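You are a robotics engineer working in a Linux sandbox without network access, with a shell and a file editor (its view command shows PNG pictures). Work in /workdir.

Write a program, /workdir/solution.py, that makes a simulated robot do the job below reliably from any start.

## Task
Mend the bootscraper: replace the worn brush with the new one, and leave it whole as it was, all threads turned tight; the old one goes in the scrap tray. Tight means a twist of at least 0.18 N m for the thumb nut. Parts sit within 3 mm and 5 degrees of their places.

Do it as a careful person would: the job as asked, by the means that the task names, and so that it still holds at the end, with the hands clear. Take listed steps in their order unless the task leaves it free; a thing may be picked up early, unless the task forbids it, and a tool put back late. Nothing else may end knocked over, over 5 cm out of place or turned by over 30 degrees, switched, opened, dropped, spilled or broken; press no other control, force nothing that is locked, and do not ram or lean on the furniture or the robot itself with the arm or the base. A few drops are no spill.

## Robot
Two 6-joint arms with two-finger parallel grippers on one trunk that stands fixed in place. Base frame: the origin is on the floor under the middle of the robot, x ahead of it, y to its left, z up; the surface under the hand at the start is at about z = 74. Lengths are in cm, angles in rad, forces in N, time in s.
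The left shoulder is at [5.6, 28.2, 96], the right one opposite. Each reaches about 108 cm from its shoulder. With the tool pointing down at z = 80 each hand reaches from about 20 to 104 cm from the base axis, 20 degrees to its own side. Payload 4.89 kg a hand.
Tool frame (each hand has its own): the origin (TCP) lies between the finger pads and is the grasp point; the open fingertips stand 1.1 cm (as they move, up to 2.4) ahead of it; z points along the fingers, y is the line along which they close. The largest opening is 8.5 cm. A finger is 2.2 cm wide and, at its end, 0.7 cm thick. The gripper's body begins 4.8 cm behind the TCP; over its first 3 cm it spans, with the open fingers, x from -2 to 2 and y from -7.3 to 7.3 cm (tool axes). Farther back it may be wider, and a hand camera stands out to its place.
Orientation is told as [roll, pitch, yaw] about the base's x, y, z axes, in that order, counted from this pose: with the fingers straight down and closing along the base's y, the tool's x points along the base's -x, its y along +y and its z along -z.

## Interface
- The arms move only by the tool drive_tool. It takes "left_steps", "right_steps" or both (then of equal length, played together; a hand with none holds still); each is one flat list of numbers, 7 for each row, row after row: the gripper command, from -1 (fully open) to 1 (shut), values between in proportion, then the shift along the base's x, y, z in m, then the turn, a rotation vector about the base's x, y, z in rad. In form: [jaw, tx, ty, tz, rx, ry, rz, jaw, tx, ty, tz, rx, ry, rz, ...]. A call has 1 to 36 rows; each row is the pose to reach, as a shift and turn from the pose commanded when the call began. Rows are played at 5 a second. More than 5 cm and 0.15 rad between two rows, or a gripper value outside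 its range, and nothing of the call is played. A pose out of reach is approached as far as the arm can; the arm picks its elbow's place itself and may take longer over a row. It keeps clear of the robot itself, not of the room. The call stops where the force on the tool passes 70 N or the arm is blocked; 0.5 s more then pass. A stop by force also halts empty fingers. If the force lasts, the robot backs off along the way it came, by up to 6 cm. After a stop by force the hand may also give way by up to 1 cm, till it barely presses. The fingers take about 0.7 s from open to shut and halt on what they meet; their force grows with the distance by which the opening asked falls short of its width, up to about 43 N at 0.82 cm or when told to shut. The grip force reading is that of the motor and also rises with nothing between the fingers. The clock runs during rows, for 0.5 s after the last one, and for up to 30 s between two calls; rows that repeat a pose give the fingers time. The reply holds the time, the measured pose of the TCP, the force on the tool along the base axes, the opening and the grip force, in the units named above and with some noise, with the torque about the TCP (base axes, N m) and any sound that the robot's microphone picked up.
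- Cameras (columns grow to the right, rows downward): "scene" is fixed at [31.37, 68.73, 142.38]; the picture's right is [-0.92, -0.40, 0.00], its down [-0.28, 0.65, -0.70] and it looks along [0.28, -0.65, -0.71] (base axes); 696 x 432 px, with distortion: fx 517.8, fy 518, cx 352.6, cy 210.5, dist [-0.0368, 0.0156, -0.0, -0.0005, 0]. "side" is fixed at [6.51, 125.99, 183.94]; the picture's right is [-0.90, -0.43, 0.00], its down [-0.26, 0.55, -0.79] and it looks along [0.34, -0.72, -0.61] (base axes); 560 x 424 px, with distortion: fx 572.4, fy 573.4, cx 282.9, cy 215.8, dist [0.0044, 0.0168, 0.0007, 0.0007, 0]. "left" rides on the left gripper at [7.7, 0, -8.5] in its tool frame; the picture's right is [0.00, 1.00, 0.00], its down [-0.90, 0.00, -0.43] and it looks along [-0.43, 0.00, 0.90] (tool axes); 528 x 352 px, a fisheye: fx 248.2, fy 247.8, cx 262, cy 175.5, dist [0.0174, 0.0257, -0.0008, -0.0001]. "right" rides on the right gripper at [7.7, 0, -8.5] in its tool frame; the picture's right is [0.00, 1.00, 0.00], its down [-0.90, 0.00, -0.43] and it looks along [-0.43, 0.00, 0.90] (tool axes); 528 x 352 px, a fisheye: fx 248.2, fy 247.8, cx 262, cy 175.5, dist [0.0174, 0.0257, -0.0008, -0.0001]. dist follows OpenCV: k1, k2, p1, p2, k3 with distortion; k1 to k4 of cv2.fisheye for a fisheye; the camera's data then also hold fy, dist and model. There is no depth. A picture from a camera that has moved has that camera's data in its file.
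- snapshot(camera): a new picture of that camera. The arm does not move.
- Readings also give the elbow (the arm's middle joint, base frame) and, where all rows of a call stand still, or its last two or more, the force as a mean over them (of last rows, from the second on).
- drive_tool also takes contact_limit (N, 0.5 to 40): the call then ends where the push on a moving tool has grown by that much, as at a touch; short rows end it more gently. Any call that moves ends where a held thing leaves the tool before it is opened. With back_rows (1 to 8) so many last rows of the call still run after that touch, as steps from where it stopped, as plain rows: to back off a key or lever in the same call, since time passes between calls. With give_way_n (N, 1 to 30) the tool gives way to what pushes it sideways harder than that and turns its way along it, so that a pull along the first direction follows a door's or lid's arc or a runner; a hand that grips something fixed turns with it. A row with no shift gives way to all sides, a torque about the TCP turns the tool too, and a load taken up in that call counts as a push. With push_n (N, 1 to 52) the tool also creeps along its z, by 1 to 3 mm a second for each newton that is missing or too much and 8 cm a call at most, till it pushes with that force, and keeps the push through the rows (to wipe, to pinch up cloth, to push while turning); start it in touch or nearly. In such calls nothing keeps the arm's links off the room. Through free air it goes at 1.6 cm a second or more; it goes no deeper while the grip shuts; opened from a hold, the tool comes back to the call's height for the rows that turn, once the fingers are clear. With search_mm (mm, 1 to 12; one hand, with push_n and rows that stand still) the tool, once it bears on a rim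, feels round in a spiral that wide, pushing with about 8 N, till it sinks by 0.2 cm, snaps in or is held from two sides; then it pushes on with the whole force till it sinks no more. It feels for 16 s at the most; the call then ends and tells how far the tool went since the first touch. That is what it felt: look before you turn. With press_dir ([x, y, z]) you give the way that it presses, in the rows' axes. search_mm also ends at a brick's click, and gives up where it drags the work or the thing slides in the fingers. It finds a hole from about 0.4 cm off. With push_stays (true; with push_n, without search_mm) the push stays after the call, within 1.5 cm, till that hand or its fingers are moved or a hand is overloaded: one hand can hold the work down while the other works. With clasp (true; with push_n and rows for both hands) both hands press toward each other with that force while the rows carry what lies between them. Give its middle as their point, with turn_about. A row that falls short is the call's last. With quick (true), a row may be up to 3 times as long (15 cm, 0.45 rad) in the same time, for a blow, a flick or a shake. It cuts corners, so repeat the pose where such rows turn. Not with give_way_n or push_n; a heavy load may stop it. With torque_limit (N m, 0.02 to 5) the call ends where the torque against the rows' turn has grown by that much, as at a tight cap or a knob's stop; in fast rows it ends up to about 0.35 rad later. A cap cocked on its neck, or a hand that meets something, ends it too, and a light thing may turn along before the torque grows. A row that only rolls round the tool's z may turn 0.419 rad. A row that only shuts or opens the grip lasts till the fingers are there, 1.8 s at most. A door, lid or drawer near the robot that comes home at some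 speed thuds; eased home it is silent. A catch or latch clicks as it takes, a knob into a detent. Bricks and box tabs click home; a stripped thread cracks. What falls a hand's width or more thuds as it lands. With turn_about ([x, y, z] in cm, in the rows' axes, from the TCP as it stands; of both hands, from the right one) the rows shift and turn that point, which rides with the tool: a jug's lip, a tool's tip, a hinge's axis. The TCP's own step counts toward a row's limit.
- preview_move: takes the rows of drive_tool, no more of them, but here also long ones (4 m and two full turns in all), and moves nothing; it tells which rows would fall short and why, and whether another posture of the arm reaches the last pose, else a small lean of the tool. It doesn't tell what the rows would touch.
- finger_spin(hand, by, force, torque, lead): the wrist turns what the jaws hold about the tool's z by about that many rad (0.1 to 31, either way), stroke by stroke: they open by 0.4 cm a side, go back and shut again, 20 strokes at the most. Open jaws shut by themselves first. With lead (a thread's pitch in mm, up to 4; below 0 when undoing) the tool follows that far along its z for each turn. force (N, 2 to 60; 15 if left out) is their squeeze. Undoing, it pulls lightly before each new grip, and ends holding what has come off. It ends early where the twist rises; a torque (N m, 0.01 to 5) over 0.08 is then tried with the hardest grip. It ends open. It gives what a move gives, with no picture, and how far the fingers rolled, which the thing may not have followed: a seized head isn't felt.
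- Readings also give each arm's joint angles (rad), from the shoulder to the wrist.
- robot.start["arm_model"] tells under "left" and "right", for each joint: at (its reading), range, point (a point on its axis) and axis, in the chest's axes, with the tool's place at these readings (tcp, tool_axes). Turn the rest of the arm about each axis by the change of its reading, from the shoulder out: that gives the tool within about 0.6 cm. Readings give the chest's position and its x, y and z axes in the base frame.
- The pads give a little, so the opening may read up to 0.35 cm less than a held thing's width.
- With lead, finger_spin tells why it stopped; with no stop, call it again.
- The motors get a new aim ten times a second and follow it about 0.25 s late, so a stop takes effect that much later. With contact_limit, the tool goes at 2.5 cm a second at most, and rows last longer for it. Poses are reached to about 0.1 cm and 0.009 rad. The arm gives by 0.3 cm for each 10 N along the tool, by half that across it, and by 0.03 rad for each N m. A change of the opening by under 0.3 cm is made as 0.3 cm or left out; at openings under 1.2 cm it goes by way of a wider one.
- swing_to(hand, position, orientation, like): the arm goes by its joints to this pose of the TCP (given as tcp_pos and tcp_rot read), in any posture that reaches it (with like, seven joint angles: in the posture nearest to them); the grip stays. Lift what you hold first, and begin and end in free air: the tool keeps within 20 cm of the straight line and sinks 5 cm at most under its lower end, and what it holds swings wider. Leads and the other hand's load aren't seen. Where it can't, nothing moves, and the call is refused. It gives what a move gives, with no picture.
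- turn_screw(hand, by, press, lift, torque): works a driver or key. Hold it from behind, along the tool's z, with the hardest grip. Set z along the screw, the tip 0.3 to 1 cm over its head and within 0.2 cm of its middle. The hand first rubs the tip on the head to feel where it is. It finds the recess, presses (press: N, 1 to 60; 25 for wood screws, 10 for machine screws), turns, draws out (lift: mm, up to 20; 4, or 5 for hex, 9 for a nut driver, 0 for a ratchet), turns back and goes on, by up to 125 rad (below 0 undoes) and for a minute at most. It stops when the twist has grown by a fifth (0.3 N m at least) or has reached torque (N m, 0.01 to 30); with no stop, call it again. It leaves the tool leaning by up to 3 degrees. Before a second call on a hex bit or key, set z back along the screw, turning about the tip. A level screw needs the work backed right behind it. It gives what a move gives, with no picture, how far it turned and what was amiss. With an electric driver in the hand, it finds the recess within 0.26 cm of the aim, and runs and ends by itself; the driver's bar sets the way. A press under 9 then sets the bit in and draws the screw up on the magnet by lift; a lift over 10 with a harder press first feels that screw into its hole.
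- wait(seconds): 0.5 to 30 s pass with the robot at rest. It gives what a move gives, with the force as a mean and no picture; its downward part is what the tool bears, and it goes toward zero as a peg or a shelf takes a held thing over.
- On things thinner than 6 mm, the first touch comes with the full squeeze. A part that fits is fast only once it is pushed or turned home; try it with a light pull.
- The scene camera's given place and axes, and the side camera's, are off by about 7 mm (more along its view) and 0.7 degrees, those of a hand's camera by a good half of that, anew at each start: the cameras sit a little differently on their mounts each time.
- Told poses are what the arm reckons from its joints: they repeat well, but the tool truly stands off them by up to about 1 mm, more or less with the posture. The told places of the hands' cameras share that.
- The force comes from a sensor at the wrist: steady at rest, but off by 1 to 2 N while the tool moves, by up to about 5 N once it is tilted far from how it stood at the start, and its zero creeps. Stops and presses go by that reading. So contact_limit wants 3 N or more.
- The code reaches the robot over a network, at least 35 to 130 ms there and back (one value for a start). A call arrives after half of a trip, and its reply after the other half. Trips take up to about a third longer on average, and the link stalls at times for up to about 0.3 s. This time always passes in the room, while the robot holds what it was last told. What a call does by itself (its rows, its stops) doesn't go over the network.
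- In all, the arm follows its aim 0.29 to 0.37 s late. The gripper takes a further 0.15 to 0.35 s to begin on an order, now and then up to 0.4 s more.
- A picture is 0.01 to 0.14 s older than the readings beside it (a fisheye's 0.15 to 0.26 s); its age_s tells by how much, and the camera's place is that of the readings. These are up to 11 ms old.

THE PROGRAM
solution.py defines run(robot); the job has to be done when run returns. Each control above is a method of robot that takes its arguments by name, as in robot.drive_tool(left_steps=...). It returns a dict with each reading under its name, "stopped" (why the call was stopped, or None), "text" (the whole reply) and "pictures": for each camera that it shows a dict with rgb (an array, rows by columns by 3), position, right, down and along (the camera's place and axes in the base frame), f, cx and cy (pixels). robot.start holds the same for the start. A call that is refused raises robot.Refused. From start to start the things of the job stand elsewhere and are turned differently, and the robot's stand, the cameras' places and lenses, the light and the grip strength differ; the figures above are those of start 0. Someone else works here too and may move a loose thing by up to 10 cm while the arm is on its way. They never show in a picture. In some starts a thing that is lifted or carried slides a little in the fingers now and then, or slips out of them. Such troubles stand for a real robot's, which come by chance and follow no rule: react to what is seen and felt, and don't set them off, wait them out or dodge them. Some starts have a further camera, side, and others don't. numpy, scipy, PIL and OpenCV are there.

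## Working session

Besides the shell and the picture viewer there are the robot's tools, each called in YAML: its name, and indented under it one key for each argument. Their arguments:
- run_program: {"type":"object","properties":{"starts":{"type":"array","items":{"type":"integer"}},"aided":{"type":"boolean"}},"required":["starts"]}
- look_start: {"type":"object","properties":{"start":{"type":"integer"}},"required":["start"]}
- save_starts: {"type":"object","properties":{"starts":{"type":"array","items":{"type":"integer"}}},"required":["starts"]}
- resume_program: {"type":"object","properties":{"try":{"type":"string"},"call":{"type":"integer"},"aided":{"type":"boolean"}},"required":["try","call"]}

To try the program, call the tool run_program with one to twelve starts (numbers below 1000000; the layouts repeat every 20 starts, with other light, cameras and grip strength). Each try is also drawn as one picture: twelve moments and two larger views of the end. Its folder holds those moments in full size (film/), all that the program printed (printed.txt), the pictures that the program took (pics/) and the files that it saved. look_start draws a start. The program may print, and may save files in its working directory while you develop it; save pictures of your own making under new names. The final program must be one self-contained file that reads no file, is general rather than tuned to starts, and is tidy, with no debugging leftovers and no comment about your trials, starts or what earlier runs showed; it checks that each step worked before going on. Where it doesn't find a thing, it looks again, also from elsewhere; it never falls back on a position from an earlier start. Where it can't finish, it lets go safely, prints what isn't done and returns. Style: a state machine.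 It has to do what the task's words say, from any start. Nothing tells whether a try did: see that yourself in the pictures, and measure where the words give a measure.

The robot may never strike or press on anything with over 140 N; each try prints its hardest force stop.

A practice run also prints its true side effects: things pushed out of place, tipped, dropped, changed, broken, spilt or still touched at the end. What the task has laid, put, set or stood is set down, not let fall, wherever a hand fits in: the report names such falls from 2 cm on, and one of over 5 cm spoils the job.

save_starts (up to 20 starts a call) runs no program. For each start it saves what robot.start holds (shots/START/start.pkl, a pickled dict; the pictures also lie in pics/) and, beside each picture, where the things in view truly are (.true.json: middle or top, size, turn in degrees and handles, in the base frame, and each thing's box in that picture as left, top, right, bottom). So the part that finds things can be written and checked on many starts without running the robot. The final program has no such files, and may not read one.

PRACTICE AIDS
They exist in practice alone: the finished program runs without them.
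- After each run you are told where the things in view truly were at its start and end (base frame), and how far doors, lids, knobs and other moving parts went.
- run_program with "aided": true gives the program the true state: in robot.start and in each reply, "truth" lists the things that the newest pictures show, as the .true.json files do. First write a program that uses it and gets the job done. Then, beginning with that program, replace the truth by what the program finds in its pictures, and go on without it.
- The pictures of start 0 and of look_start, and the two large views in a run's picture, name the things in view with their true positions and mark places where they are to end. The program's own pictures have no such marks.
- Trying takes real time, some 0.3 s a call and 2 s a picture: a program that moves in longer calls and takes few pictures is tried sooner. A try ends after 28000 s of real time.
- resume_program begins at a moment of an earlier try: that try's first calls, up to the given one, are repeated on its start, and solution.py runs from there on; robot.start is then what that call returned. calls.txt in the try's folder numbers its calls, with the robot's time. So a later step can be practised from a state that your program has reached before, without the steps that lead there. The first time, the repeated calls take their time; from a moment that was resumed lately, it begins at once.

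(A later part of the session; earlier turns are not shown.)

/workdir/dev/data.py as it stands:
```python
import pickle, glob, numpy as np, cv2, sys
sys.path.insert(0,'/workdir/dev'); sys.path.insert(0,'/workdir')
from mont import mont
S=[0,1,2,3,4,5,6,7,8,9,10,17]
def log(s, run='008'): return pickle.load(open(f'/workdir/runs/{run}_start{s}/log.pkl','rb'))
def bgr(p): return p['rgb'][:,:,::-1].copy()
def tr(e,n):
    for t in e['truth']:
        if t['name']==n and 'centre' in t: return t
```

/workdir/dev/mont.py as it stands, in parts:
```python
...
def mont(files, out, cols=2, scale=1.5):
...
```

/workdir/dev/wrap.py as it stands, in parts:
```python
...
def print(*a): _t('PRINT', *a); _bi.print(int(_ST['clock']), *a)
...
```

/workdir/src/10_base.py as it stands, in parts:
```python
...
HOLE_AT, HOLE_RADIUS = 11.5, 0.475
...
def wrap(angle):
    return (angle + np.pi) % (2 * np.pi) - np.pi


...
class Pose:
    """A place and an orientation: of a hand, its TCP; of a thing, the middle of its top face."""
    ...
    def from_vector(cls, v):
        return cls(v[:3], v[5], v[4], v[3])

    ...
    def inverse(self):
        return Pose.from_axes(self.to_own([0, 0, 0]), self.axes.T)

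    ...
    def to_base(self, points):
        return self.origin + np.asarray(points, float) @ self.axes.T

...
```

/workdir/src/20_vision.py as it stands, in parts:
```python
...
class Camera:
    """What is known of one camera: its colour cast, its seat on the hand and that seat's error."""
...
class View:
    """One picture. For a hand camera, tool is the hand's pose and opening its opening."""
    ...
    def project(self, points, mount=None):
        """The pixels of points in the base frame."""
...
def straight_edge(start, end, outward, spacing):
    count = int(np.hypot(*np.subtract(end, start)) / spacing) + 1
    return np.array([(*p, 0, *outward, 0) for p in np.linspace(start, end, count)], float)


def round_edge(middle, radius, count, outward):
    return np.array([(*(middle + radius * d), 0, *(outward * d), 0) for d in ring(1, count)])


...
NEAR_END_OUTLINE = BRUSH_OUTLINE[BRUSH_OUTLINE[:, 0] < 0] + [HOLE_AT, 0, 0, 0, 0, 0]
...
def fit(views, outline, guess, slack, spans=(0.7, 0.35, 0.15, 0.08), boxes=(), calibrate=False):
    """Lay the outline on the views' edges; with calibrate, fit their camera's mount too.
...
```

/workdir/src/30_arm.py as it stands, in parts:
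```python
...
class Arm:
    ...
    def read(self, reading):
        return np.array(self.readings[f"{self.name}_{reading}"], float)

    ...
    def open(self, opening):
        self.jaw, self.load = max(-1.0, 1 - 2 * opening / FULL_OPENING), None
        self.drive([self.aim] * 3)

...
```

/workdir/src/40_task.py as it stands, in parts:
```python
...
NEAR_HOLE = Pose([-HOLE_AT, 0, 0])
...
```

```bash
cd /workdir && ls runs runs/011_start0 && sed -n 150,420p runs/011_start0/trace.txt | sed 's/{.joints allow.*//' | cut -c1-210 | head -150
```

```text
runs:
002_start0
003_start0
004_start0
005_start0
006_start0
007_start0
008_start0
008_start1
008_start10
008_start17
008_start2
008_start3
008_start4
008_start5
008_start6
008_start7
008_start8
008_start9
009_start0
010_start0
011_start0

runs/011_start0:
calls.txt
film
film.png
log.pkl
pics
printed.txt
solution.py
trace.txt
 414.9   look 23 left [61.26 -4.06 91.54 | 0.0 0.1 -7.91]
 418.8  #93 drive l 15  [60.78, 7.35, 91.53] [0.002, -0.003, -1.703] F [0.1, -1.2, 0.0] M [0.17, 0.02, -0.01] w 8.51 0.0  {"left joints allow a turn about the tool's z of": [1.571, -4.363]}
 419.9   look 24 left [60.77 7.36 91.52 | 0.1 -0.2 -97.57]
 419.9     fit BOARD_OUTLINE 0.98 [60.15 5.24 76.60 | -0.0 0.0 -98.45] moved [-0.07 -0.35 -0.00 | 0.0 0.0 -0.63] [-0.01 -0.   -0.62 -5.13  2.54 10.14]
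 419.9 >> look_at_worn_brush
 419.9 > find left tray
 423.8  #96 drive l 14  [60.14, 32.56, 98.95] [-0.001, -0.004, -0.147] F [-0.6, -1.9, 0.8] M [0.29, -0.08, -0.01] w 8.51 0.1  {"left joints allow a turn about the tool's z of": [2.793, -3.142]}
 424.9   look 25 left [60.14 32.54 98.94 | 0.0 -0.2 -8.48]
 424.9     search TRAY_PATTERN 0.99 [64.12 33.94 77.20 | 0.0 0.0 177.00]
 424.9     fit TRAY_OUTLINE 1.00 [64.10 33.96 77.20 | -0.0 -0.0 178.16] moved [0.02 -0.01 0.00 | -0.0 -0.0 1.16] 
 424.9 > find left worn brush
 428.9  #99 drive l 15  [60.42, 8.83, 98.97] [0.005, 0.003, -1.715] F [-0.4, -0.3, -0.1] M [0.07, -0.03, -0.01] w 8.51 0.0  {"left joints allow a turn about the tool's z of": [1.571, -4.363]}
 430.1   look 26 left [60.41 8.84 98.97 | 0.3 0.1 -98.20]
 430.1     fit BRUSH_OUTLINE 0.73 [59.99 5.17 80.65 | -1.3 -7.5 82.24] moved [0.34 -0.12 2.45 | -1.3 -7.5 0.62] 
 430.1     search WORN_BRUSH_PATTERN 0.95 [60.22 4.85 77.20 | 0.0 0.0 81.00]
 430.1     fit BRUSH_OUTLINE 0.58 [60.10 4.56 78.01 | -0.0 -3.6 81.77] moved [0.08 0.09 1.81 | -0.0 -3.6 0.77] 
 430.1     fit BRUSH_OUTLINE 0.80 [60.19 5.53 78.94 | -0.5 1.4 81.48] moved [0.27 0.12 0.74 | -0.5 1.4 0.48] 
 430.1     fit BRUSH_OUTLINE 0.80 [60.19 5.52 78.95 | -0.4 1.4 81.48] moved [-0.31 0.10 -0.75 | -0.4 1.4 0.48] 
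 430.1     fit BRUSH_OUTLINE 0.64 [60.06 4.55 78.45 | -0.5 -1.5 81.55] moved [0.86 0.13 2.25 | -0.5 -1.5 0.55] 
 430.1     fit BRUSH_OUTLINE 0.64 [60.06 4.55 78.46 | -0.5 -1.5 81.55] moved [0.09 0.09 0.26 | -0.5 -1.5 0.55] 
 430.1     fit BRUSH_OUTLINE 0.75 [60.30 5.36 81.59 | 0.8 -10.0 80.62] moved [0.35 -0.04 1.89 | 0.8 -10.0 -0.38] 
 430.1     fit BRUSH_OUTLINE 0.82 [60.20 5.53 78.50 | 0.2 -0.6 81.51] moved [0.26 0.15 2.30 | 0.2 -0.6 0.51] 
 430.1     fit BRUSH_OUTLINE 0.82 [60.20 5.53 78.51 | 0.2 -0.7 81.51] moved [-0.52 0.12 0.31 | 0.2 -0.7 0.51] 
 430.1     fit BRUSH_OUTLINE 0.60 [60.40 6.41 82.27 | 0.9 -7.9 80.26] moved [-0.20 0.02 2.57 | 0.9 -7.9 -0.74] 
 430.1 > track_frame left
 430.1     fit BOARD_OUTLINE 0.98 [60.19 5.20 76.60 | -0.0 0.0 -98.36] moved [0.03 0.04 0.00 | 0.0 -0.0 0.10] 
 430.1 > grasp_brush left worn brush
 432.4  #102 drive l 4  [61.5, 14.24, 89.5] [0.002, 0.002, -1.716] F [-0.6, -1.1, 0.3] M [0.16, -0.08, 0.0] w 5.63 0.0  {"left joints allow a turn about the tool's z of": [1.571, -4.538]}
 435.6  #103 drive l 7 {'contact_limit': 6} [61.54, 14.24, 83.64] [0.002, 0.004, -1.716] F [0.0, -1.1, 0.7] M [0.18, 0.01, 0.01] w 5.63 0.0  {"left joints allow a turn about the tool's z of": [1.571, -4.538]}
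 436.8   look 27 left [61.54 14.24 83.65 | 0.1 0.2 -98.32]
 436.8     fit NEAR_END_OUTLINE 0.94 [61.86 16.59 78.23 | 0.5 -1.4 -98.51] moved [0.29 0.01 -0.44 | -0.0 0.0 0.01] 
 440.3  #106 drive l 13 {'contact_limit': 5} [61.44, 13.92, 79.17] [0.002, 0.004, -1.725] F [-0.5, -0.7, 1.1] M [0.11, -0.06, 0.01] w 5.63 0.1  {"left joints allow a turn about the tool's z of": [1.571, -4.538]
 442.1  #107 drive l 3  [61.44, 13.92, 79.18] [0.002, 0.004, -1.725] F [-0.9, -0.7, 1.0] M [0.12, -0.06, 0.01] w 4.0 42.9  {"left joints allow a turn about the tool's z of": [1.571, -4.538]}
 442.1 >> scrap_worn_brush
 442.1 > carry_brush left worn brush [64.10 33.96 76.60 | 0.0 0.0 -1.84]
 444.6  #108 drive l 9 {'contact_limit': 12} [61.47, 13.95, 82.9] [0.002, 0.007, -1.724] F [0.5, -0.9, -1.6] M [0.26, 0.07, -0.01] w 4.0 42.8  {"left joints allow a turn about the tool's z of": [1.571, -4.538]}
 444.6 > look_at_held_brush left worn brush
 445.7      TRUTH worn brush [60.2, 5.3, 82.3] -98.0 0
 445.7   look 28 left [61.46 13.95 82.89 | 0.1 0.4 -98.78]
 445.7     fit NEAR_END_OUTLINE 0.35 [61.83 16.41 81.91 | 0.1 -1.4 -98.77] moved [0.22 -0.01 -0.04 | -0.0 -0.2 0.01] 
 445.7     fit NEAR_END_OUTLINE 0.00 [61.77 15.94 81.96 | 0.1 -1.3 -98.78] moved [-0.00 0.00 0.00 | -0.0 0.0 0.00] 
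 445.7     fit NEAR_END_OUTLINE 0.55 [61.93 17.07 81.90 | 0.1 -1.1 -98.77] moved [0.26 -0.01 -0.03 | -0.0 0.1 0.02] 
 445.7     fit NEAR_END_OUTLINE 0.55 [61.93 17.06 81.90 | 0.1 -1.2 -98.77] moved [-0.44 -0.01 0.66 | -0.0 0.1 0.01] 
 445.7     fit NEAR_END_OUTLINE 0.61 [61.85 16.54 81.84 | 0.1 5.2 -98.75] moved [0.17 -0.01 -0.38 | 0.0 -5.0 0.01] 
 445.7   hold [8.85 -0.01 -2.03 | 0.0 4.8 0.01]
 454.3  #111 drive l 19 {'contact_limit': 8} [64.16, 32.27, 83.12] [-0.004, -0.074, -1.718] F [-0.3, -1.2, -1.3] M [0.3, -0.06, -0.01] w 4.0 42.8  {"left joints allow a turn about the tool's z of": [1.222, -4.7
 459.4  #112 drive l 19 {'contact_limit': 8} [58.27, 37.05, 83.18] [-0.002, -0.085, -0.93] F [-0.2, -1.2, -0.7] M [0.3, 0.05, 0.01] w 4.0 42.9  {"left joints allow a turn about the tool's z of": [1.92, -4.189]}
 464.0  #113 drive l 19 {'contact_limit': 8} [55.12, 34.27, 83.17] [-0.002, -0.086, -0.033] F [-0.5, -0.8, -1.3] M [0.14, 0.08, 0.0] w 4.0 42.1  {"left joints allow a turn about the tool's z of": [2.793, -3.142
 464.0 > look_at_held_brush left worn brush
 465.1      TRUTH worn brush [63.9, 34.1, 83.4] -1.0 5
 465.1   look 29 left [55.12 34.28 83.18 | -0.1 -4.9 -1.89]
 465.1     fit NEAR_END_OUTLINE 0.40 [52.77 34.35 81.90 | -0.1 -2.2 -1.90] moved [0.16 -0.00 0.00 | 0.0 -2.2 -0.00] 
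 465.1     fit NEAR_END_OUTLINE 0.40 [52.77 34.35 81.90 | -0.1 -2.2 -1.90] moved [-0.54 -0.01 0.00 | 0.0 -2.1 -0.00] 
 465.1     fit NEAR_END_OUTLINE 0.55 [52.07 34.37 81.86 | -0.1 -4.3 -1.87] moved [0.16 -0.01 -0.03 | -0.0 -4.3 0.02] 
 465.1     fit NEAR_END_OUTLINE 0.72 [52.55 34.36 81.89 | -0.1 -3.5 -1.89] moved [-0.06 -0.01 0.70 | -0.0 -3.4 0.01] 
 465.1     fit NEAR_END_OUTLINE 0.45 [52.77 34.35 81.85 | -0.1 3.4 -1.91] moved [0.23 -0.01 -0.31 | 0.0 -8.0 -0.01] 
 465.1   hold [8.83 -0.00 -1.35 | -0.0 1.4 0.01]
 465.1 > track_tray
 465.1     fit TRAY_OUTLINE 1.00 [63.77 33.98 77.20 | -0.0 -0.0 178.14] moved [0.33 -0.01 0.00 | 0.0 -0.0 -0.02] 
 465.1 > carry_brush left worn brush [64.10 33.96 76.60 | 0.0 0.0 -1.84]
 466.8  #116 drive l 3 {'contact_limit': 8} [55.21, 34.21, 83.09] [0.002, -0.026, -0.033] F [-0.4, -1.2, -1.2] M [0.19, 0.08, 0.01] w 4.0 43.1  {"left joints allow a turn about the tool's z of": [2.793, -3.142]
 466.8 > set_down left [64.10 33.96 76.60 | 0.0 0.0 -1.84] 5.6
 470.0  #117 drive l 12 {'contact_limit': 5} [55.24, 34.25, 78.78] [0.002, -0.028, -0.033] F [0.6, -1.6, -1.2] M [0.24, 0.21, 0.02] w 4.0 42.4  {"left joints allow a turn about the tool's z of": [2.793, -3.142]
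 472.8  #118 drive l 17 {'contact_limit': 4} [55.22, 34.26, 77.71] [0.002, -0.026, -0.033] F [0.0, -1.4, 0.7] M [0.22, 0.14, 0.02] w 4.0 42.8 stopped in row 11 (left hand): the force on the tool changed by as m
 474.6  #119 drive l 3  [55.22, 34.26, 77.71] [0.002, -0.026, -0.033] F [-0.2, -0.6, 0.4] M [0.1, -0.02, 0.0] w 5.61 0.0  {"left joints allow a turn about the tool's z of": [2.793, -3.142]}
 474.6 >> look_at_worn_brush
 474.6 > find left tray
 476.3  #120 drive l 5  [55.27, 34.24, 89.5] [0.002, -0.026, -0.033] F [-0.4, -1.2, -0.3] M [0.17, -0.06, 0.0] w 5.61 0.0  {"left joints allow a turn about the tool's z of": [2.793, -3.142]}
 477.9  #121 drive l 4  [60.14, 34.0, 99.01] [0.0, 0.003, -0.033] F [-0.3, -1.3, -0.2] M [0.18, -0.03, -0.02] w 8.51 0.0  {"left joints allow a turn about the tool's z of": [2.793, -3.142]}
 479.0      TRUTH worn brush [64.0, 34.0, 77.0] -2.0 0
 479.0   look 30 left [60.13 34.01 99.01 | 0.0 0.1 -1.89]
 479.0     fit TRAY_OUTLINE 1.00 [64.11 33.97 77.20 | -0.0 -0.0 178.23] moved [-0.01 -0.02 0.00 | 0.0 0.0 0.07] 
 479.0 > find left worn brush
 480.4  #124 drive l 2  [60.13, 34.01, 99.01] [0.0, 0.001, -0.033] F [-0.2, -1.3, -0.6] M [0.21, -0.02, -0.01] w 8.51 0.1  {"left joints allow a turn about the tool's z of": [2.793, -3.142]}
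 481.5   look 31 left [60.13 34.01 99.01 | 0.0 0.1 -1.89]
 481.5     fit BRUSH_OUTLINE 0.80 [63.42 34.07 76.96 | 0.4 -2.5 -1.59] moved [-0.68 0.09 0.36 | 0.4 -2.5 0.25] 
 481.5     search WORN_BRUSH_PATTERN 0.99 [63.70 33.96 77.20 | 0.0 0.0 0.00]
 481.5     fit BRUSH_OUTLINE 0.93 [64.05 34.04 76.60 | 0.7 -0.5 -1.66] moved [-0.03 0.09 0.40 | 0.7 -0.5 -1.66] 
 481.5 >> look_at_new_brush
 483.5  #127 drive l 5  [50.02, 41.99, 106.0] [-0.002, 0.002, 0.0] F [0.0, -1.4, -0.1] M [0.22, 0.01, -0.02] w 8.51 0.1  {"left joints allow a turn about the tool's z of": [2.618, -3.316]}
 483.5 > find right scraper
 486.9  #128 drive r 13  [59.54, 1.32, 98.96] [0.002, -0.003, 1.431] F [-0.5, 0.0, 0.4] M [0.0, -0.06, 0.01] w 8.51 0.1  {"right joints allow a turn about the tool's z of": [4.014, -2.094]}
 488.0   look 32 right [59.56 1.27 98.97 | 0.2 -0.4 81.88]
 488.0     fit BOARD_OUTLINE 1.00 [60.15 5.26 76.60 | -0.0 0.0 -98.36] moved [-0.06 -0.04 -0.00 | 0.0 0.0 -0.00] 
 489.6  #131 drive r 3  [59.85, 3.0, 91.54] [0.003, -0.006, 1.429] F [-0.4, -0.2, 0.4] M [0.04, -0.05, 0.01] w 8.51 0.1  {"right joints allow a turn about the tool's z of": [3.84, -2.094]}
 490.7   look 33 right [59.84 2.99 91.55 | 0.2 -0.3 81.88]
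 490.7 > track_frame right
 490.7     fit BOARD_OUTLINE 1.00 [60.17 5.28 76.60 | -0.0 0.0 -98.31] moved [-0.01 0.01 -0.00 | 0.0 0.0 0.04] 
 490.7 > find right new brush
 494.6  #134 drive r 15  [52.26, -20.83, 99.02] [-0.001, 0.002, -0.143] F [-0.2, 0.6, 0.3] M [-0.08, -0.01, -0.01] w 8.51 0.0  {"right joints allow a turn about the tool's z of": [2.618, -3.316]}
 495.8   look 34 right [52.26 -20.82 99.01 | -0.1 0.1 -8.08]
 495.8     search NEW_BRUSH_PATTERN 0.97 [57.47 -24.24 77.20 | 0.0 0.0 57.00]
 498.9  #137 drive r 11  [55.26, -27.62, 99.03] [0.002, 0.0, 0.993] F [-0.1, 0.3, 0.5] M [-0.04, 0.01, 0.01] w 8.51 0.1  {"right joints allow a turn about the tool's z of": [4.014, -2.094]}
 500.0   look 35 right [55.26 -27.61 99.02 | 0.1 0.0 56.84]
 500.0     search NEW_BRUSH_PATTERN 0.96 [57.87 -25.04 77.20 | 0.0 0.0 57.00]
 500.0     fit BRUSH_OUTLINE 0.98 [58.03 -24.56 76.24 | -0.3 -0.0 56.73] moved [0.13 0.15 0.04 | -0.3 -0.0 -0.27] 
 500.0 > grasp_brush right new brush
 501.8  #140 drive r 4  [53.16, -31.93, 89.46] [0.002, 0.0, 0.992] F [-0.2, 0.3, 0.8] M [-0.05, -0.03, 0.02] w 5.63 0.0  {"right joints allow a turn about the tool's z of": [4.014, -1.92]}
 506.1  #141 drive r 10 {'contact_limit': 6} [53.16, -31.92, 81.12] [0.002, 0.0, 0.992] F [0.1, -0.1, 0.5] M [0.01, 0.02, 0.01] w 5.63 0.0  {"right joints allow a turn about the tool's z of": [4.014, -1.92]}
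 507.2   look 36 right [53.16 -31.92 81.13 | 0.1 0.0 56.84]
 507.2     fit NEAR_END_OUTLINE 1.00 [51.75 -34.11 76.18 | -0.4 -0.0 56.78] moved [0.07 0.01 -0.06 | -0.1 -0.0 0.05] 
 510.5  #144 drive r 12 {'contact_limit': 5} [53.2, -31.85, 77.08] [0.002, 0.0, 0.992] F [-0.1, 0.0, 0.1] M [0.0, 0.0, 0.02] w 5.63 0.1  {"right joints allow a turn about the tool's z of": [4.014, -1.92]}
 512.5  #145 drive r 3  [53.2, -31.84, 77.1] [0.002, 0.002, 0.993] F [-1.2, 0.1, 1.1] M [0.05, -0.12, 0.07] w 4.0 42.5  {"right joints allow a turn about the tool's z of": [4.014, -1.92]}
 512.5 >> fit_new_brush
 512.5 > carry_brush right new brush [60.17 5.28 78.20 | 0.0 -0.0 81.69]
 515.8  #146 drive r 13 {'contact_limit': 12} [53.21, -31.88, 82.85] [-0.004, 0.0, 0.991] F [-0.1, 0.0, -1.9] M [-0.09, 0.03, 0.0] w 4.0 42.4  {"right joints allow a turn about the tool's z of": [4.014, -1.92]}
 515.8 > look_at_held_brush right new brush
 517.0      TRUTH new brush [58.1, -24.5, 82.4] -123.0 0
 517.0   look 37 right [53.20 -31.88 82.83 | -0.2 0.0 56.78]
 517.0     fit NEAR_END_OUTLINE 0.74 [51.69 -34.10 81.95 | -0.2 -1.4 56.80] moved [0.01 0.04 0.05 | -0.0 -1.2 0.01] 
 517.0     fit NEAR_END_OUTLINE 0.00 [52.11 -33.55 81.91 | -0.2 -0.2 56.78] moved [0.00 -0.00 -0.00 | 0.0 0.0 0.00] 
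 517.0     fit NEAR_END_OUTLINE 0.57 [51.45 -34.48 81.94 | -0.2 -1.4 56.79] moved [0.26 0.04 0.04 | -0.0 -1.2 0.00] 
 517.0     fit NEAR_END_OUTLINE 0.76 [51.70 -34.10 81.95 | -0.2 -1.0 56.80] moved [0.01 0.04 0.74 | -0.0 -0.8 0.01] 
 517.0     fit NEAR_END_OUTLINE 0.89 [51.70 -34.10 81.91 | -0.2 3.3 56.77] moved [0.07 0.04 -0.28 | -0.0 -8.0 0.00] 
 517.0   hold [8.80 0.05 -1.59 | -0.0 3.3 0.00]
 523.9  #149 drive r 16 {'contact_limit': 8} [56.82, -17.91, 83.0] [0.001, -0.061, 1.422] F [-0.4, 0.0, -1.7] M [-0.12, -0.06, 0.02] w 4.0 42.2  {"right joints allow a turn about the tool's z of": [4.189, -1.74
 530.6  #150 drive r 16 {'contact_limit': 8} [58.94, -3.53, 83.0] [0.001, -0.061, 1.422] F [0.1, 0.2, -1.4] M [-0.17, 0.03, 0.02] w 4.0 42.8  {"right joints allow a turn about the tool's z of": [4.014, -1.92]}
 530.6 > look_at_held_brush right new brush
 531.8      TRUTH new brush [60.3, 5.2, 83.1] -99.0 4
 531.8   look 38 right [58.95 -3.54 83.01 | 0.0 -3.5 81.47]
 531.8     fit NEAR_END_OUTLINE 1.00 [58.52 -6.12 81.94 | 0.0 -3.2 81.46] moved [0.00 0.05 0.01 | 0.0 -3.0 -0.01] 
 531.8   hold [8.83 0.04 -0.97 | -0.0 0.3 -0.01]
 531.8 > check_frame
 531.8     fit BOARD_OUTLINE 0.95 [60.16 5.14 76.60 | -0.0 0.0 -98.37] moved [0.13 0.00 0.00 | -0.0 -0.0 -0.05] 
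 531.8 > thread_on_stud right
 533.2  #153 drive r 2  [58.96, -3.45, 82.31] [-0.002, -0.005, 1.424] F [-0.5, 0.1, -0.6] M [-0.12, -0.06, 0.01] w 4.0 41.8  {"right joints allow a turn about the tool's z of": [4.014, -1.92]}
 536.1  #154 drive r 11 {'contact_limit': 4} [58.98, -3.47, 80.92] [-0.002, -0.005, 1.424] F [-0.4, 0.3, -1.1] M [-0.17, -0.05, 0.01] w 4.0 42.2  {"right joints allow a turn about the tool's z of": [4.014, -1.9
 536.1 > lower_onto_pin right [60.17 5.28 78.20 | 0.0 -0.0 81.69]
 537.3  #155 drive r 2  [58.98, -3.47, 80.93] [-0.002, -0.005, 1.424] F [-0.4, 0.2, -0.7] M [-0.15, -0.04, 0.01] w 4.0 42.3  {"right joints allow a turn about the tool's z of": [4.014, -1.92]}
 539.6  #156 drive r 8 {'contact_limit': 6} [58.91, -3.51, 79.92] [-0.002, -0.005, 1.426] F [-0.8, 0.6, -1.1] M [-0.19, -0.05, 0.06] w 4.0 42.3  {"right joints allow a turn about the tool's z of": [4.014, -1.92
 539.6 > set_down right [60.17 5.28 78.20 | 0.0 -0.0 81.69] 5.6
 542.4  #157 drive r 16 {'contact_limit': 4} [58.95, -3.49, 79.11] [0.0, -0.004, 1.426] F [-0.8, 0.5, 0.3] M [-0.2, -0.07, 0.09] w 4.0 42.7 stopped in row 11 (right hand): the force on the tool changed by as mu
 544.1  #158 drive r 3  [58.95, -3.49, 79.11] [-0.002, -0.004, 1.426] F [0.0, 0.2, 0.3] M [-0.04, 0.01, 0.01] w 5.61 0.1  {"right joints allow a turn about the tool's z of": [4.014, -1.92]}
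 544.1 >> look_at_new_brush
 544.1 > find right scraper
 545.9  #159 drive r 5  [58.96, -3.5, 89.51] [-0.002, -0.004, 1.426] F [-0.1, -0.1, -0.2] M [-0.01, -0.02, 0.0] w 5.61 0.0  {"right joints allow a turn about the tool's z of": [4.014, -1.92]}
 547.4  #160 drive r 4  [59.57, 1.38, 99.02] [-0.002, -0.004, 1.426] F [-0.5, 0.0, 0.0] M [-0.01, -0.08, 0.0] w 8.51 0.0  {"right joints allow a turn about the tool's z of": [4.014, -2.094]}
 548.6      TRUTH new brush [60.2, 5.2, 78.6] -98.0 0
 548.6   look 39 right [59.56 1.37 99.00 | 0.0 -0.2 81.70]
 548.6     fit BOARD_OUTLINE 1.00 [60.16 5.26 76.60 | 0.0 0.0 -98.36] moved [0.02 -0.01 -0.00 | 0.0 0.0 -0.04] 
 550.1  #163 drive r 3  [59.8, 3.04, 91.48] [0.0, -0.004, 1.427] F [0.0, 0.0, 0.2] M [-0.02, 0.0, 0.02] w 8.51 0.1  {"right joints allow a turn about the tool's z of": [3.84, -2.094]}
 551.2   look 40 right [59.80 3.02 91.49 | -0.1 -0.2 81.70]
 551.2 > track_frame right
 551.2     fit BOARD_OUTLINE 1.00 [60.17 5.26 76.60 | -0.0 0.0 -98.40] moved [-0.01 0.02 -0.00 | -0.0 0.0 -0.04] 
 551.2 > find right new brush
 552.8  #166 drive r 3  [59.55, 1.33, 99.04] [-0.002, -0.004, 1.426] F [-0.3, -0.2, -0.2] M [0.01, -0.03, 0.0] w 8.51 0.0  {"right joints allow a turn about the tool's z of": [4.014, -2.094]}
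 553.9   look 41 right [59.55 1.34 99.01 | 0.0 -0.2 81.70]
 553.9     fit BRUSH_OUTLINE 0.83 [60.21 5.16 78.39 | 0.7 -1.9 81.61] moved [-0.10 -0.05 0.19 | 0.7 -1.9 -0.08] 
 553.9     search NEW_BRUSH_PATTERN 0.99 [60.17 5.68 77.20 | 0.0 0.0 81.00]
 553.9     fit BRUSH_OUTLINE 0.70 [60.34 5.99 77.73 | 0.3 2.4 81.54] moved [-0.06 -0.13 1.53 | 0.3 2.4 0.54] 
```

```bash
cd /workdir && cat dev/lib.py dev/mont.py; ls dev; grep -n "finge" runs/011_start0/trace.txt | cut -c1-600 | head -3
```

```text
import sys,glob,time; sys.path.insert(0,'/workdir/dev')
from data import *
for f in sorted(glob.glob('/workdir/src/*.py')): exec(compile(open(f).read(),f,'exec'))
np.set_printoptions(precision=3,suppress=True,linewidth=200)
def view_of(e,cams):
    a=e['angles']; return View(e['pic'],cams[e['cam']],Pose(e['pos'],a[2],a[1],a[0]),e['width']) if e['cam'] in('left','right') else View(e['pic'],cams[e['cam']])
def tpose(t,top=None):
    dz={'scraper frame':2.0,'new brush':1.6,'worn brush':1.6,'thumb nut':1.6,'scrap tray':2.6}[t['name']]
    return Pose([*t['centre'][:2],t['foot_top_z'][0]+dz],np.radians(t['yaw']))
def err(p,t):
    q=tpose(t); return np.r_[p.origin-q.origin,np.degrees(wrap(2*(p.yaw-q.yaw))/2)]
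def draw(v,outline,pose,sc=2):
    im=cv2.resize((v.rgb*(0.5+0.5*v.clear[...,None]))[...,::-1].astype(np.uint8),None,fx=sc,fy=sc,interpolation=cv2.INTER_CUBIC)
    for x,y in v.project(pose.to_base(outline[:,:3])):
        if abs(x)<2000 and abs(y)<2000: cv2.circle(im,(int((x+.5)*sc),int((y+.5)*sc)),1,(255,255,0),-1)
    return im
def cams_of(s):
    import pickle
    d=pickle.load(open(f'/workdir/shots/{s}/start.pkl','rb'))
    return {h:Camera(d['pictures'][h],Pose(d[h+'_tcp_pos'],*d[h+'_tcp_rot'][::-1])) for h in('left','right')}
import sys, cv2, numpy as np
def mont(files, out, cols=2, scale=1.5):
    ims=[]
    for f in files:
        i=cv2.imread(f) if isinstance(f,str) else f
        i=cv2.resize(i,None,fx=scale,fy=scale,interpolation=cv2.INTER_CUBIC)
        if isinstance(f,str): cv2.putText(i,'/'.join(f.split('/')[-3:]).replace('/pics',''),(4,14),0,0.45,(255,255,0),1)
        ims.append(i)
    H=max(i.shape[0] for i in ims); W=max(i.shape[1] for i in ims)
    rows=(len(ims)+cols-1)//cols
    o=np.zeros((rows*H,cols*W,3),np.uint8)
    for k,i in enumerate(ims): o[k//cols*H:k//cols*H+i.shape[0],k%cols*W:k%cols*W+i.shape[1]]=i
    cv2.imwrite(out,o)
if __name__=='__main__': mont(sys.argv[4:],sys.argv[1],int(sys.argv[2]),float(sys.argv[3]))
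arm0.py
base.py
cal.pkl
cam.py
data.py
e1.py
e2.py
e3.py
e4.py
e5.py
e6.py
e7.py
lib.py
mont.py
t1.py
t10.py
t11.py
t12.py
t2.py
t3.py
t4.py
t5.py
t6.py
t7.py
t8.py
t9.py
wrap.py
56: 115.5  #35 finge r 0 {'hand': 'right', 'by': -25.0, 'lead': -1.25, 'force': 25, 'torque': 1.0} [58.51, -6.09, 81.09] [-0.004, -0.007, 2.995] F [-0.6, -0.1, -0.2] M [0.03, -0.08, 0.01] w 3.96 0.0  {'fingers rolled': -14.137, 'strokes': 6}
57: 179.5  #36 finge r 0 {'hand': 'right', 'by': -25.0, 'lead': -1.25, 'force': 25, 'torque': 1.0} [58.57, -6.09, 81.43] [0.016, -0.014, 2.993] F [-0.6, 0.2, -0.3] M [-0.02, -0.08, 0.0] w 4.07 0.1  {'fingers rolled': -12.566, 'strokes': 5}
58: 243.5  #37 finge r 0 {'hand': 'right', 'by': -25.0, 'lead': -1.25, 'force': 25, 'torque': 1.0} [58.57, -6.09, 81.64] [0.009, -0.009, 2.99] F [-0.2, -0.2, 0.0] M [0.01, -0.03, 0.03] w 4.07 0.0  {'fingers rolled': -12.566, 'strokes': 5}
```

```bash
cd /workdir && cat > dev/lib.py <<'EOF'
import sys,glob,time,pickle; sys.path.insert(0,'/workdir/dev')
from mont import mont
for f in sorted(glob.glob('/workdir/src/*.py')): exec(compile(open(f).read(),f,'exec'))
np.set_printoptions(precision=2,suppress=True,linewidth=200)
Pose.__repr__=lambda p:'[%.2f %.2f %.2f | %.1f %.1f %.2f]' % (*p.origin, *np.degrees([p.roll, p.pitch, p.yaw]))
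def load(run): return pickle.load(open(f'/workdir/runs/{run}/log.pkl','rb'))
def view_of(e):
    c=Camera(e['pic']); c.seat,c.seat_axes=e['seat']; c.mount=e['mount']; c.mat_colour=e['mat']
    return View(e['pic'],c,Pose.from_vector(e['tool']),e['width'])
def truth(e,name):
    for t in e['truth'] or []:
        if t.get('name')==name and 'centre' in t: return t
def tpose(t):
    dz={'scraper frame':2.0,'new brush':1.6,'worn brush':1.6,'thumb nut':1.6,'scrap tray':2.6}[t['name']]
    return Pose([*t['centre'][:2],t['foot_top_z'][0]+dz],np.radians(t['yaw']))
def err(p,t):
    q=tpose(t); return np.r_[p.origin-q.origin,np.degrees(wrap(2*(p.yaw-q.yaw))/2)]
def draw(v,outline=None,pose=None,sc=2,more=()):
    im=cv2.resize((v.rgb*(0.6+0.4*v.clear[...,None]))[...,::-1].astype(np.uint8),None,fx=sc,fy=sc,interpolation=cv2.INTER_CUBIC)
    for (o,p),col in zip(([(outline,pose)] if outline is not None else [])+list(more),[(255,255,0),(255,0,255),(0,255,0)]):
        for x,y in v.project(p.to_base(o[:,:3])):
            if abs(x)<2000 and abs(y)<2000: cv2.circle(im,(int((x+.5)*sc),int((y+.5)*sc)),1,col,-1)
    return im
EOF
cat > dev/u1.py <<'EOF'
from lib import *
L=load('011_start0')
ims=[]
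for i in (27,28,29,36,37,38):
    v=view_of(L[i]); 
    p=v.tool@Pose([8.83,0,-0.95])@NEAR_HOLE if i not in(27,36) else v.tool@Pose([8.83,0,-5.0])@NEAR_HOLE
    ims.append(draw(v,NEAR_END_OUTLINE,p,sc=1.3))
mont(ims,'/workdir/v/a.png',3,1)
EOF
cd dev && python3 u1.py
```

```text
(no output)
```

View /workdir/v/a.png

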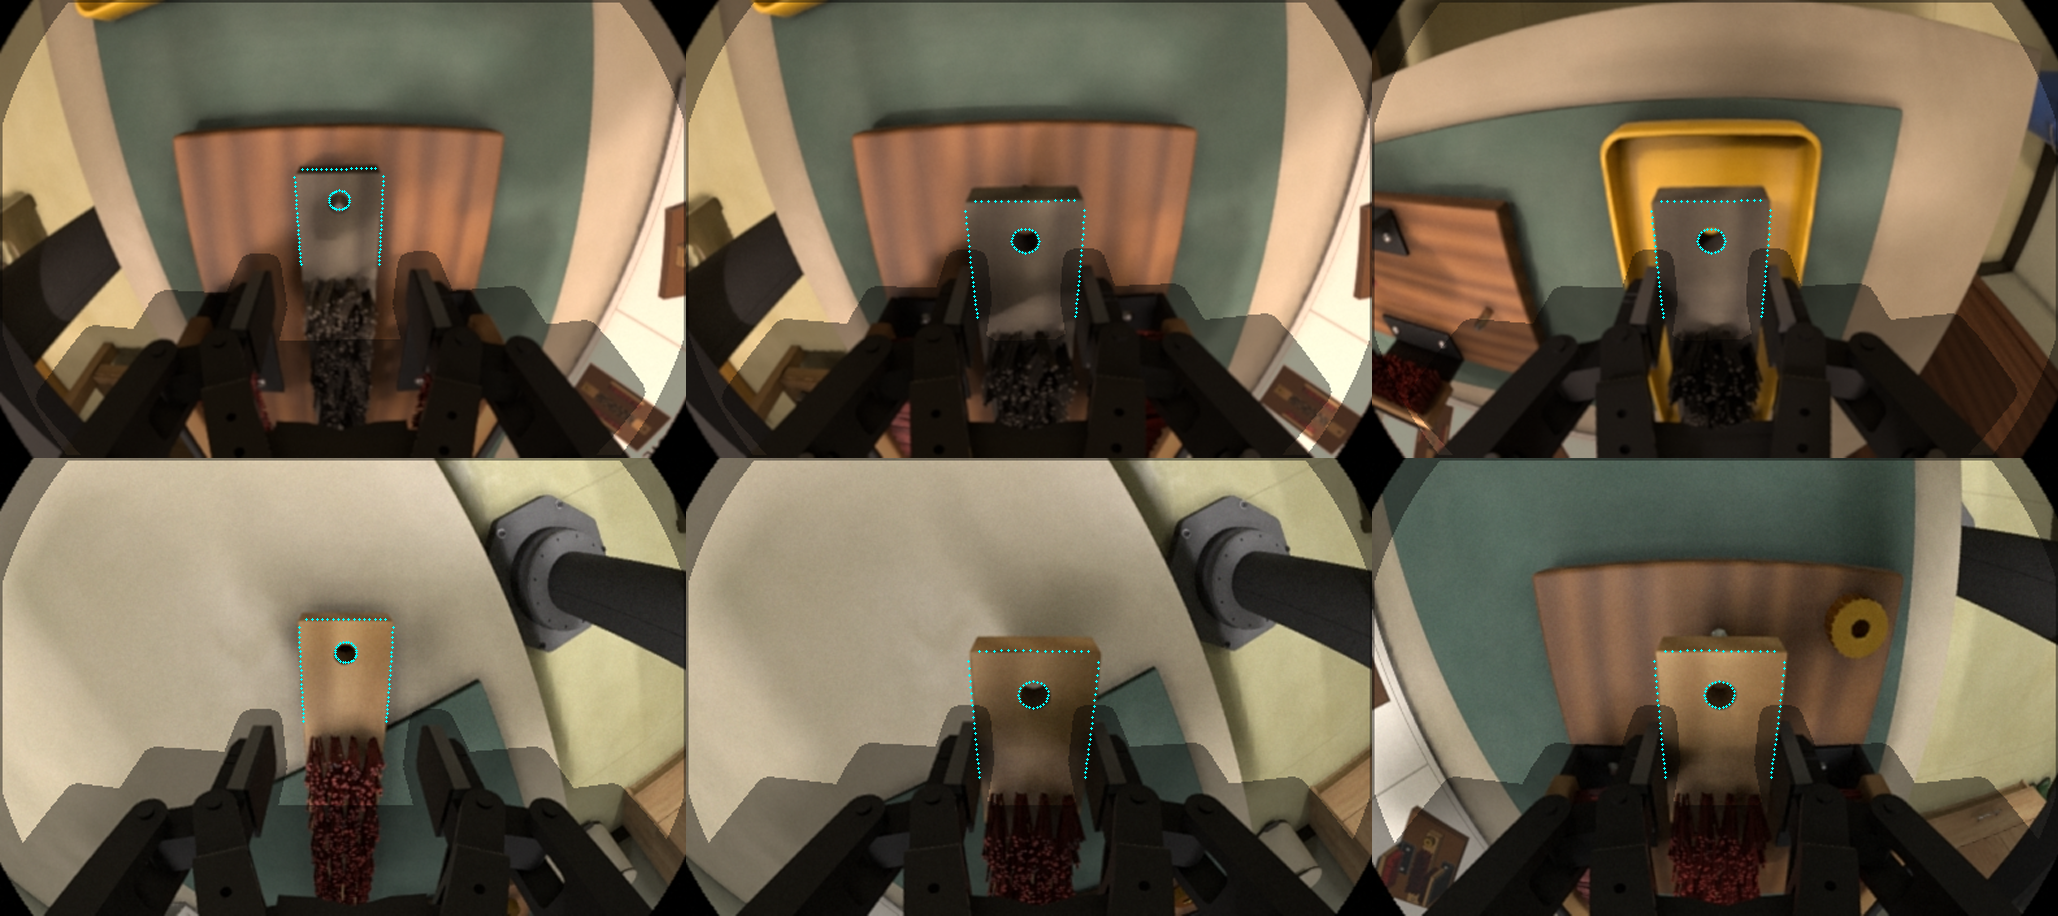

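```bash
cd /workdir && cat > dev/u2.py <<'EOF'
from lib import *
L=load('011_start0')
half=lambda o:o
sides=np.vstack([straight_edge((-1.15,s*2),(3.5,s*2),(0,s),0.12) for s in(1,-1)])
hole=round_edge((0,0),HOLE_RADIUS,28,-1)
top=straight_edge((-1.5,-1.65),(-1.5,1.65),(-1,0),0.22)
low=top-[0,0,1.6,0,0,0]
A=np.vstack([sides,hole]); B=np.vstack([A,top,low])
for br in (0.1,0.2,0.35):
  print('bright',br)
  for i in (28,29,37,38):
    v=view_of(L[i]); v.hues=v.rgb@np.float32([[1.5,0,br],[-1.5,.9,br],[0,-.9,br]])
    out=[]
    for sh,dz,pi in ((0,0,0),(0.3,0,0),(0,-0.4,0),(0,0.2,0.1)):
        g=v.tool@Pose([8.83,0,-0.95])@NEAR_HOLE@Pose([sh,0,dz],0,pi)
        f=fit([v],A,g,(1,.3,.5,.003,.03,.003),spans=(0.5,0.25))
        f=fit([v],B,f.pose,(1,.3,.5,.003,.1,.003),spans=(0.15,0.08,0.06))
        h=v.tool.inverse@f.pose
        out.append('%.2f %s %.1f'%(f.share,h.origin,np.degrees(h.pitch)))
    print(i,*out,sep=' | ')
EOF
cd dev && python3 u2.py
```

```text
bright 0.1
28 | 0.96 [-2.64 -0.01 -1.01] -0.6 | 0.96 [-2.65 -0.01 -1.01] -0.6 | 0.96 [-2.64 -0.01 -1.01] -0.6 | 0.60 [-2.52 -0.01 -1.07] 4.8
29 | 0.62 [-2.47 -0.01 -1.11] 6.9 | 0.62 [-2.47 -0.01 -1.11] 6.9 | 0.83 [-2.67 -0.   -1.03] -2.0 | 0.61 [-2.47 -0.01 -1.11] 7.2
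37 | 0.86 [-2.68  0.04 -0.88] -0.7 | 0.86 [-2.68  0.04 -0.88] -0.7 | 0.85 [-2.68  0.04 -0.88] -0.7 | 0.87 [-2.68  0.04 -0.89] -0.5
38 | 1.00 [-2.67  0.05 -0.91] -0.3 | 1.00 [-2.67  0.05 -0.91] -0.3 | 1.00 [-2.67  0.05 -0.91] -0.3 | 1.00 [-2.67  0.05 -0.91] -0.1
bright 0.2
28 | 0.98 [-2.65 -0.01 -1.  ] -0.6 | 0.98 [-2.65 -0.01 -1.  ] -0.6 | 0.98 [-2.65 -0.01 -1.  ] -0.6 | 0.98 [-2.65 -0.01 -1.01] -0.5
29 | 0.63 [-2.49 -0.   -1.09] 6.0 | 0.63 [-2.49 -0.   -1.1 ] 6.0 | 0.95 [-2.66 -0.   -1.03] -1.8 | 0.63 [-2.49 -0.   -1.1 ] 6.3
37 | 0.87 [-2.68  0.04 -0.87] -0.5 | 0.88 [-2.68  0.04 -0.87] -0.5 | 0.88 [-2.68  0.04 -0.87] -0.5 | 0.89 [-2.68  0.04 -0.87] -0.4
38 | 1.00 [-2.67  0.05 -0.93] -0.2 | 1.00 [-2.67  0.05 -0.93] -0.2 | 1.00 [-2.67  0.05 -0.93] -0.2 | 1.00 [-2.67  0.05 -0.93] -0.1
bright 0.35
28 | 0.98 [-2.66 -0.01 -0.99] -0.6 | 0.98 [-2.66 -0.01 -0.99] -0.6 | 0.98 [-2.66 -0.01 -0.99] -0.6 | 0.98 [-2.66 -0.01 -0.99] -0.5
29 | 0.98 [-2.66 -0.   -1.02] -1.5 | 0.96 [-2.66 -0.   -1.02] -1.5 | 0.98 [-2.66 -0.   -1.02] -1.5 | 0.98 [-2.66 -0.   -1.02] -1.4
37 | 0.94 [-2.68  0.04 -0.87] -0.3 | 0.94 [-2.68  0.04 -0.87] -0.3 | 0.94 [-2.68  0.04 -0.87] -0.3 | 0.95 [-2.68  0.04 -0.87] -0.2
38 | 1.00 [-2.66  0.05 -0.93] -0.2 | 1.00 [-2.66  0.05 -0.93] -0.2 | 1.00 [-2.66  0.05 -0.93] -0.2 | 1.00 [-2.66  0.05 -0.93] -0.1
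```

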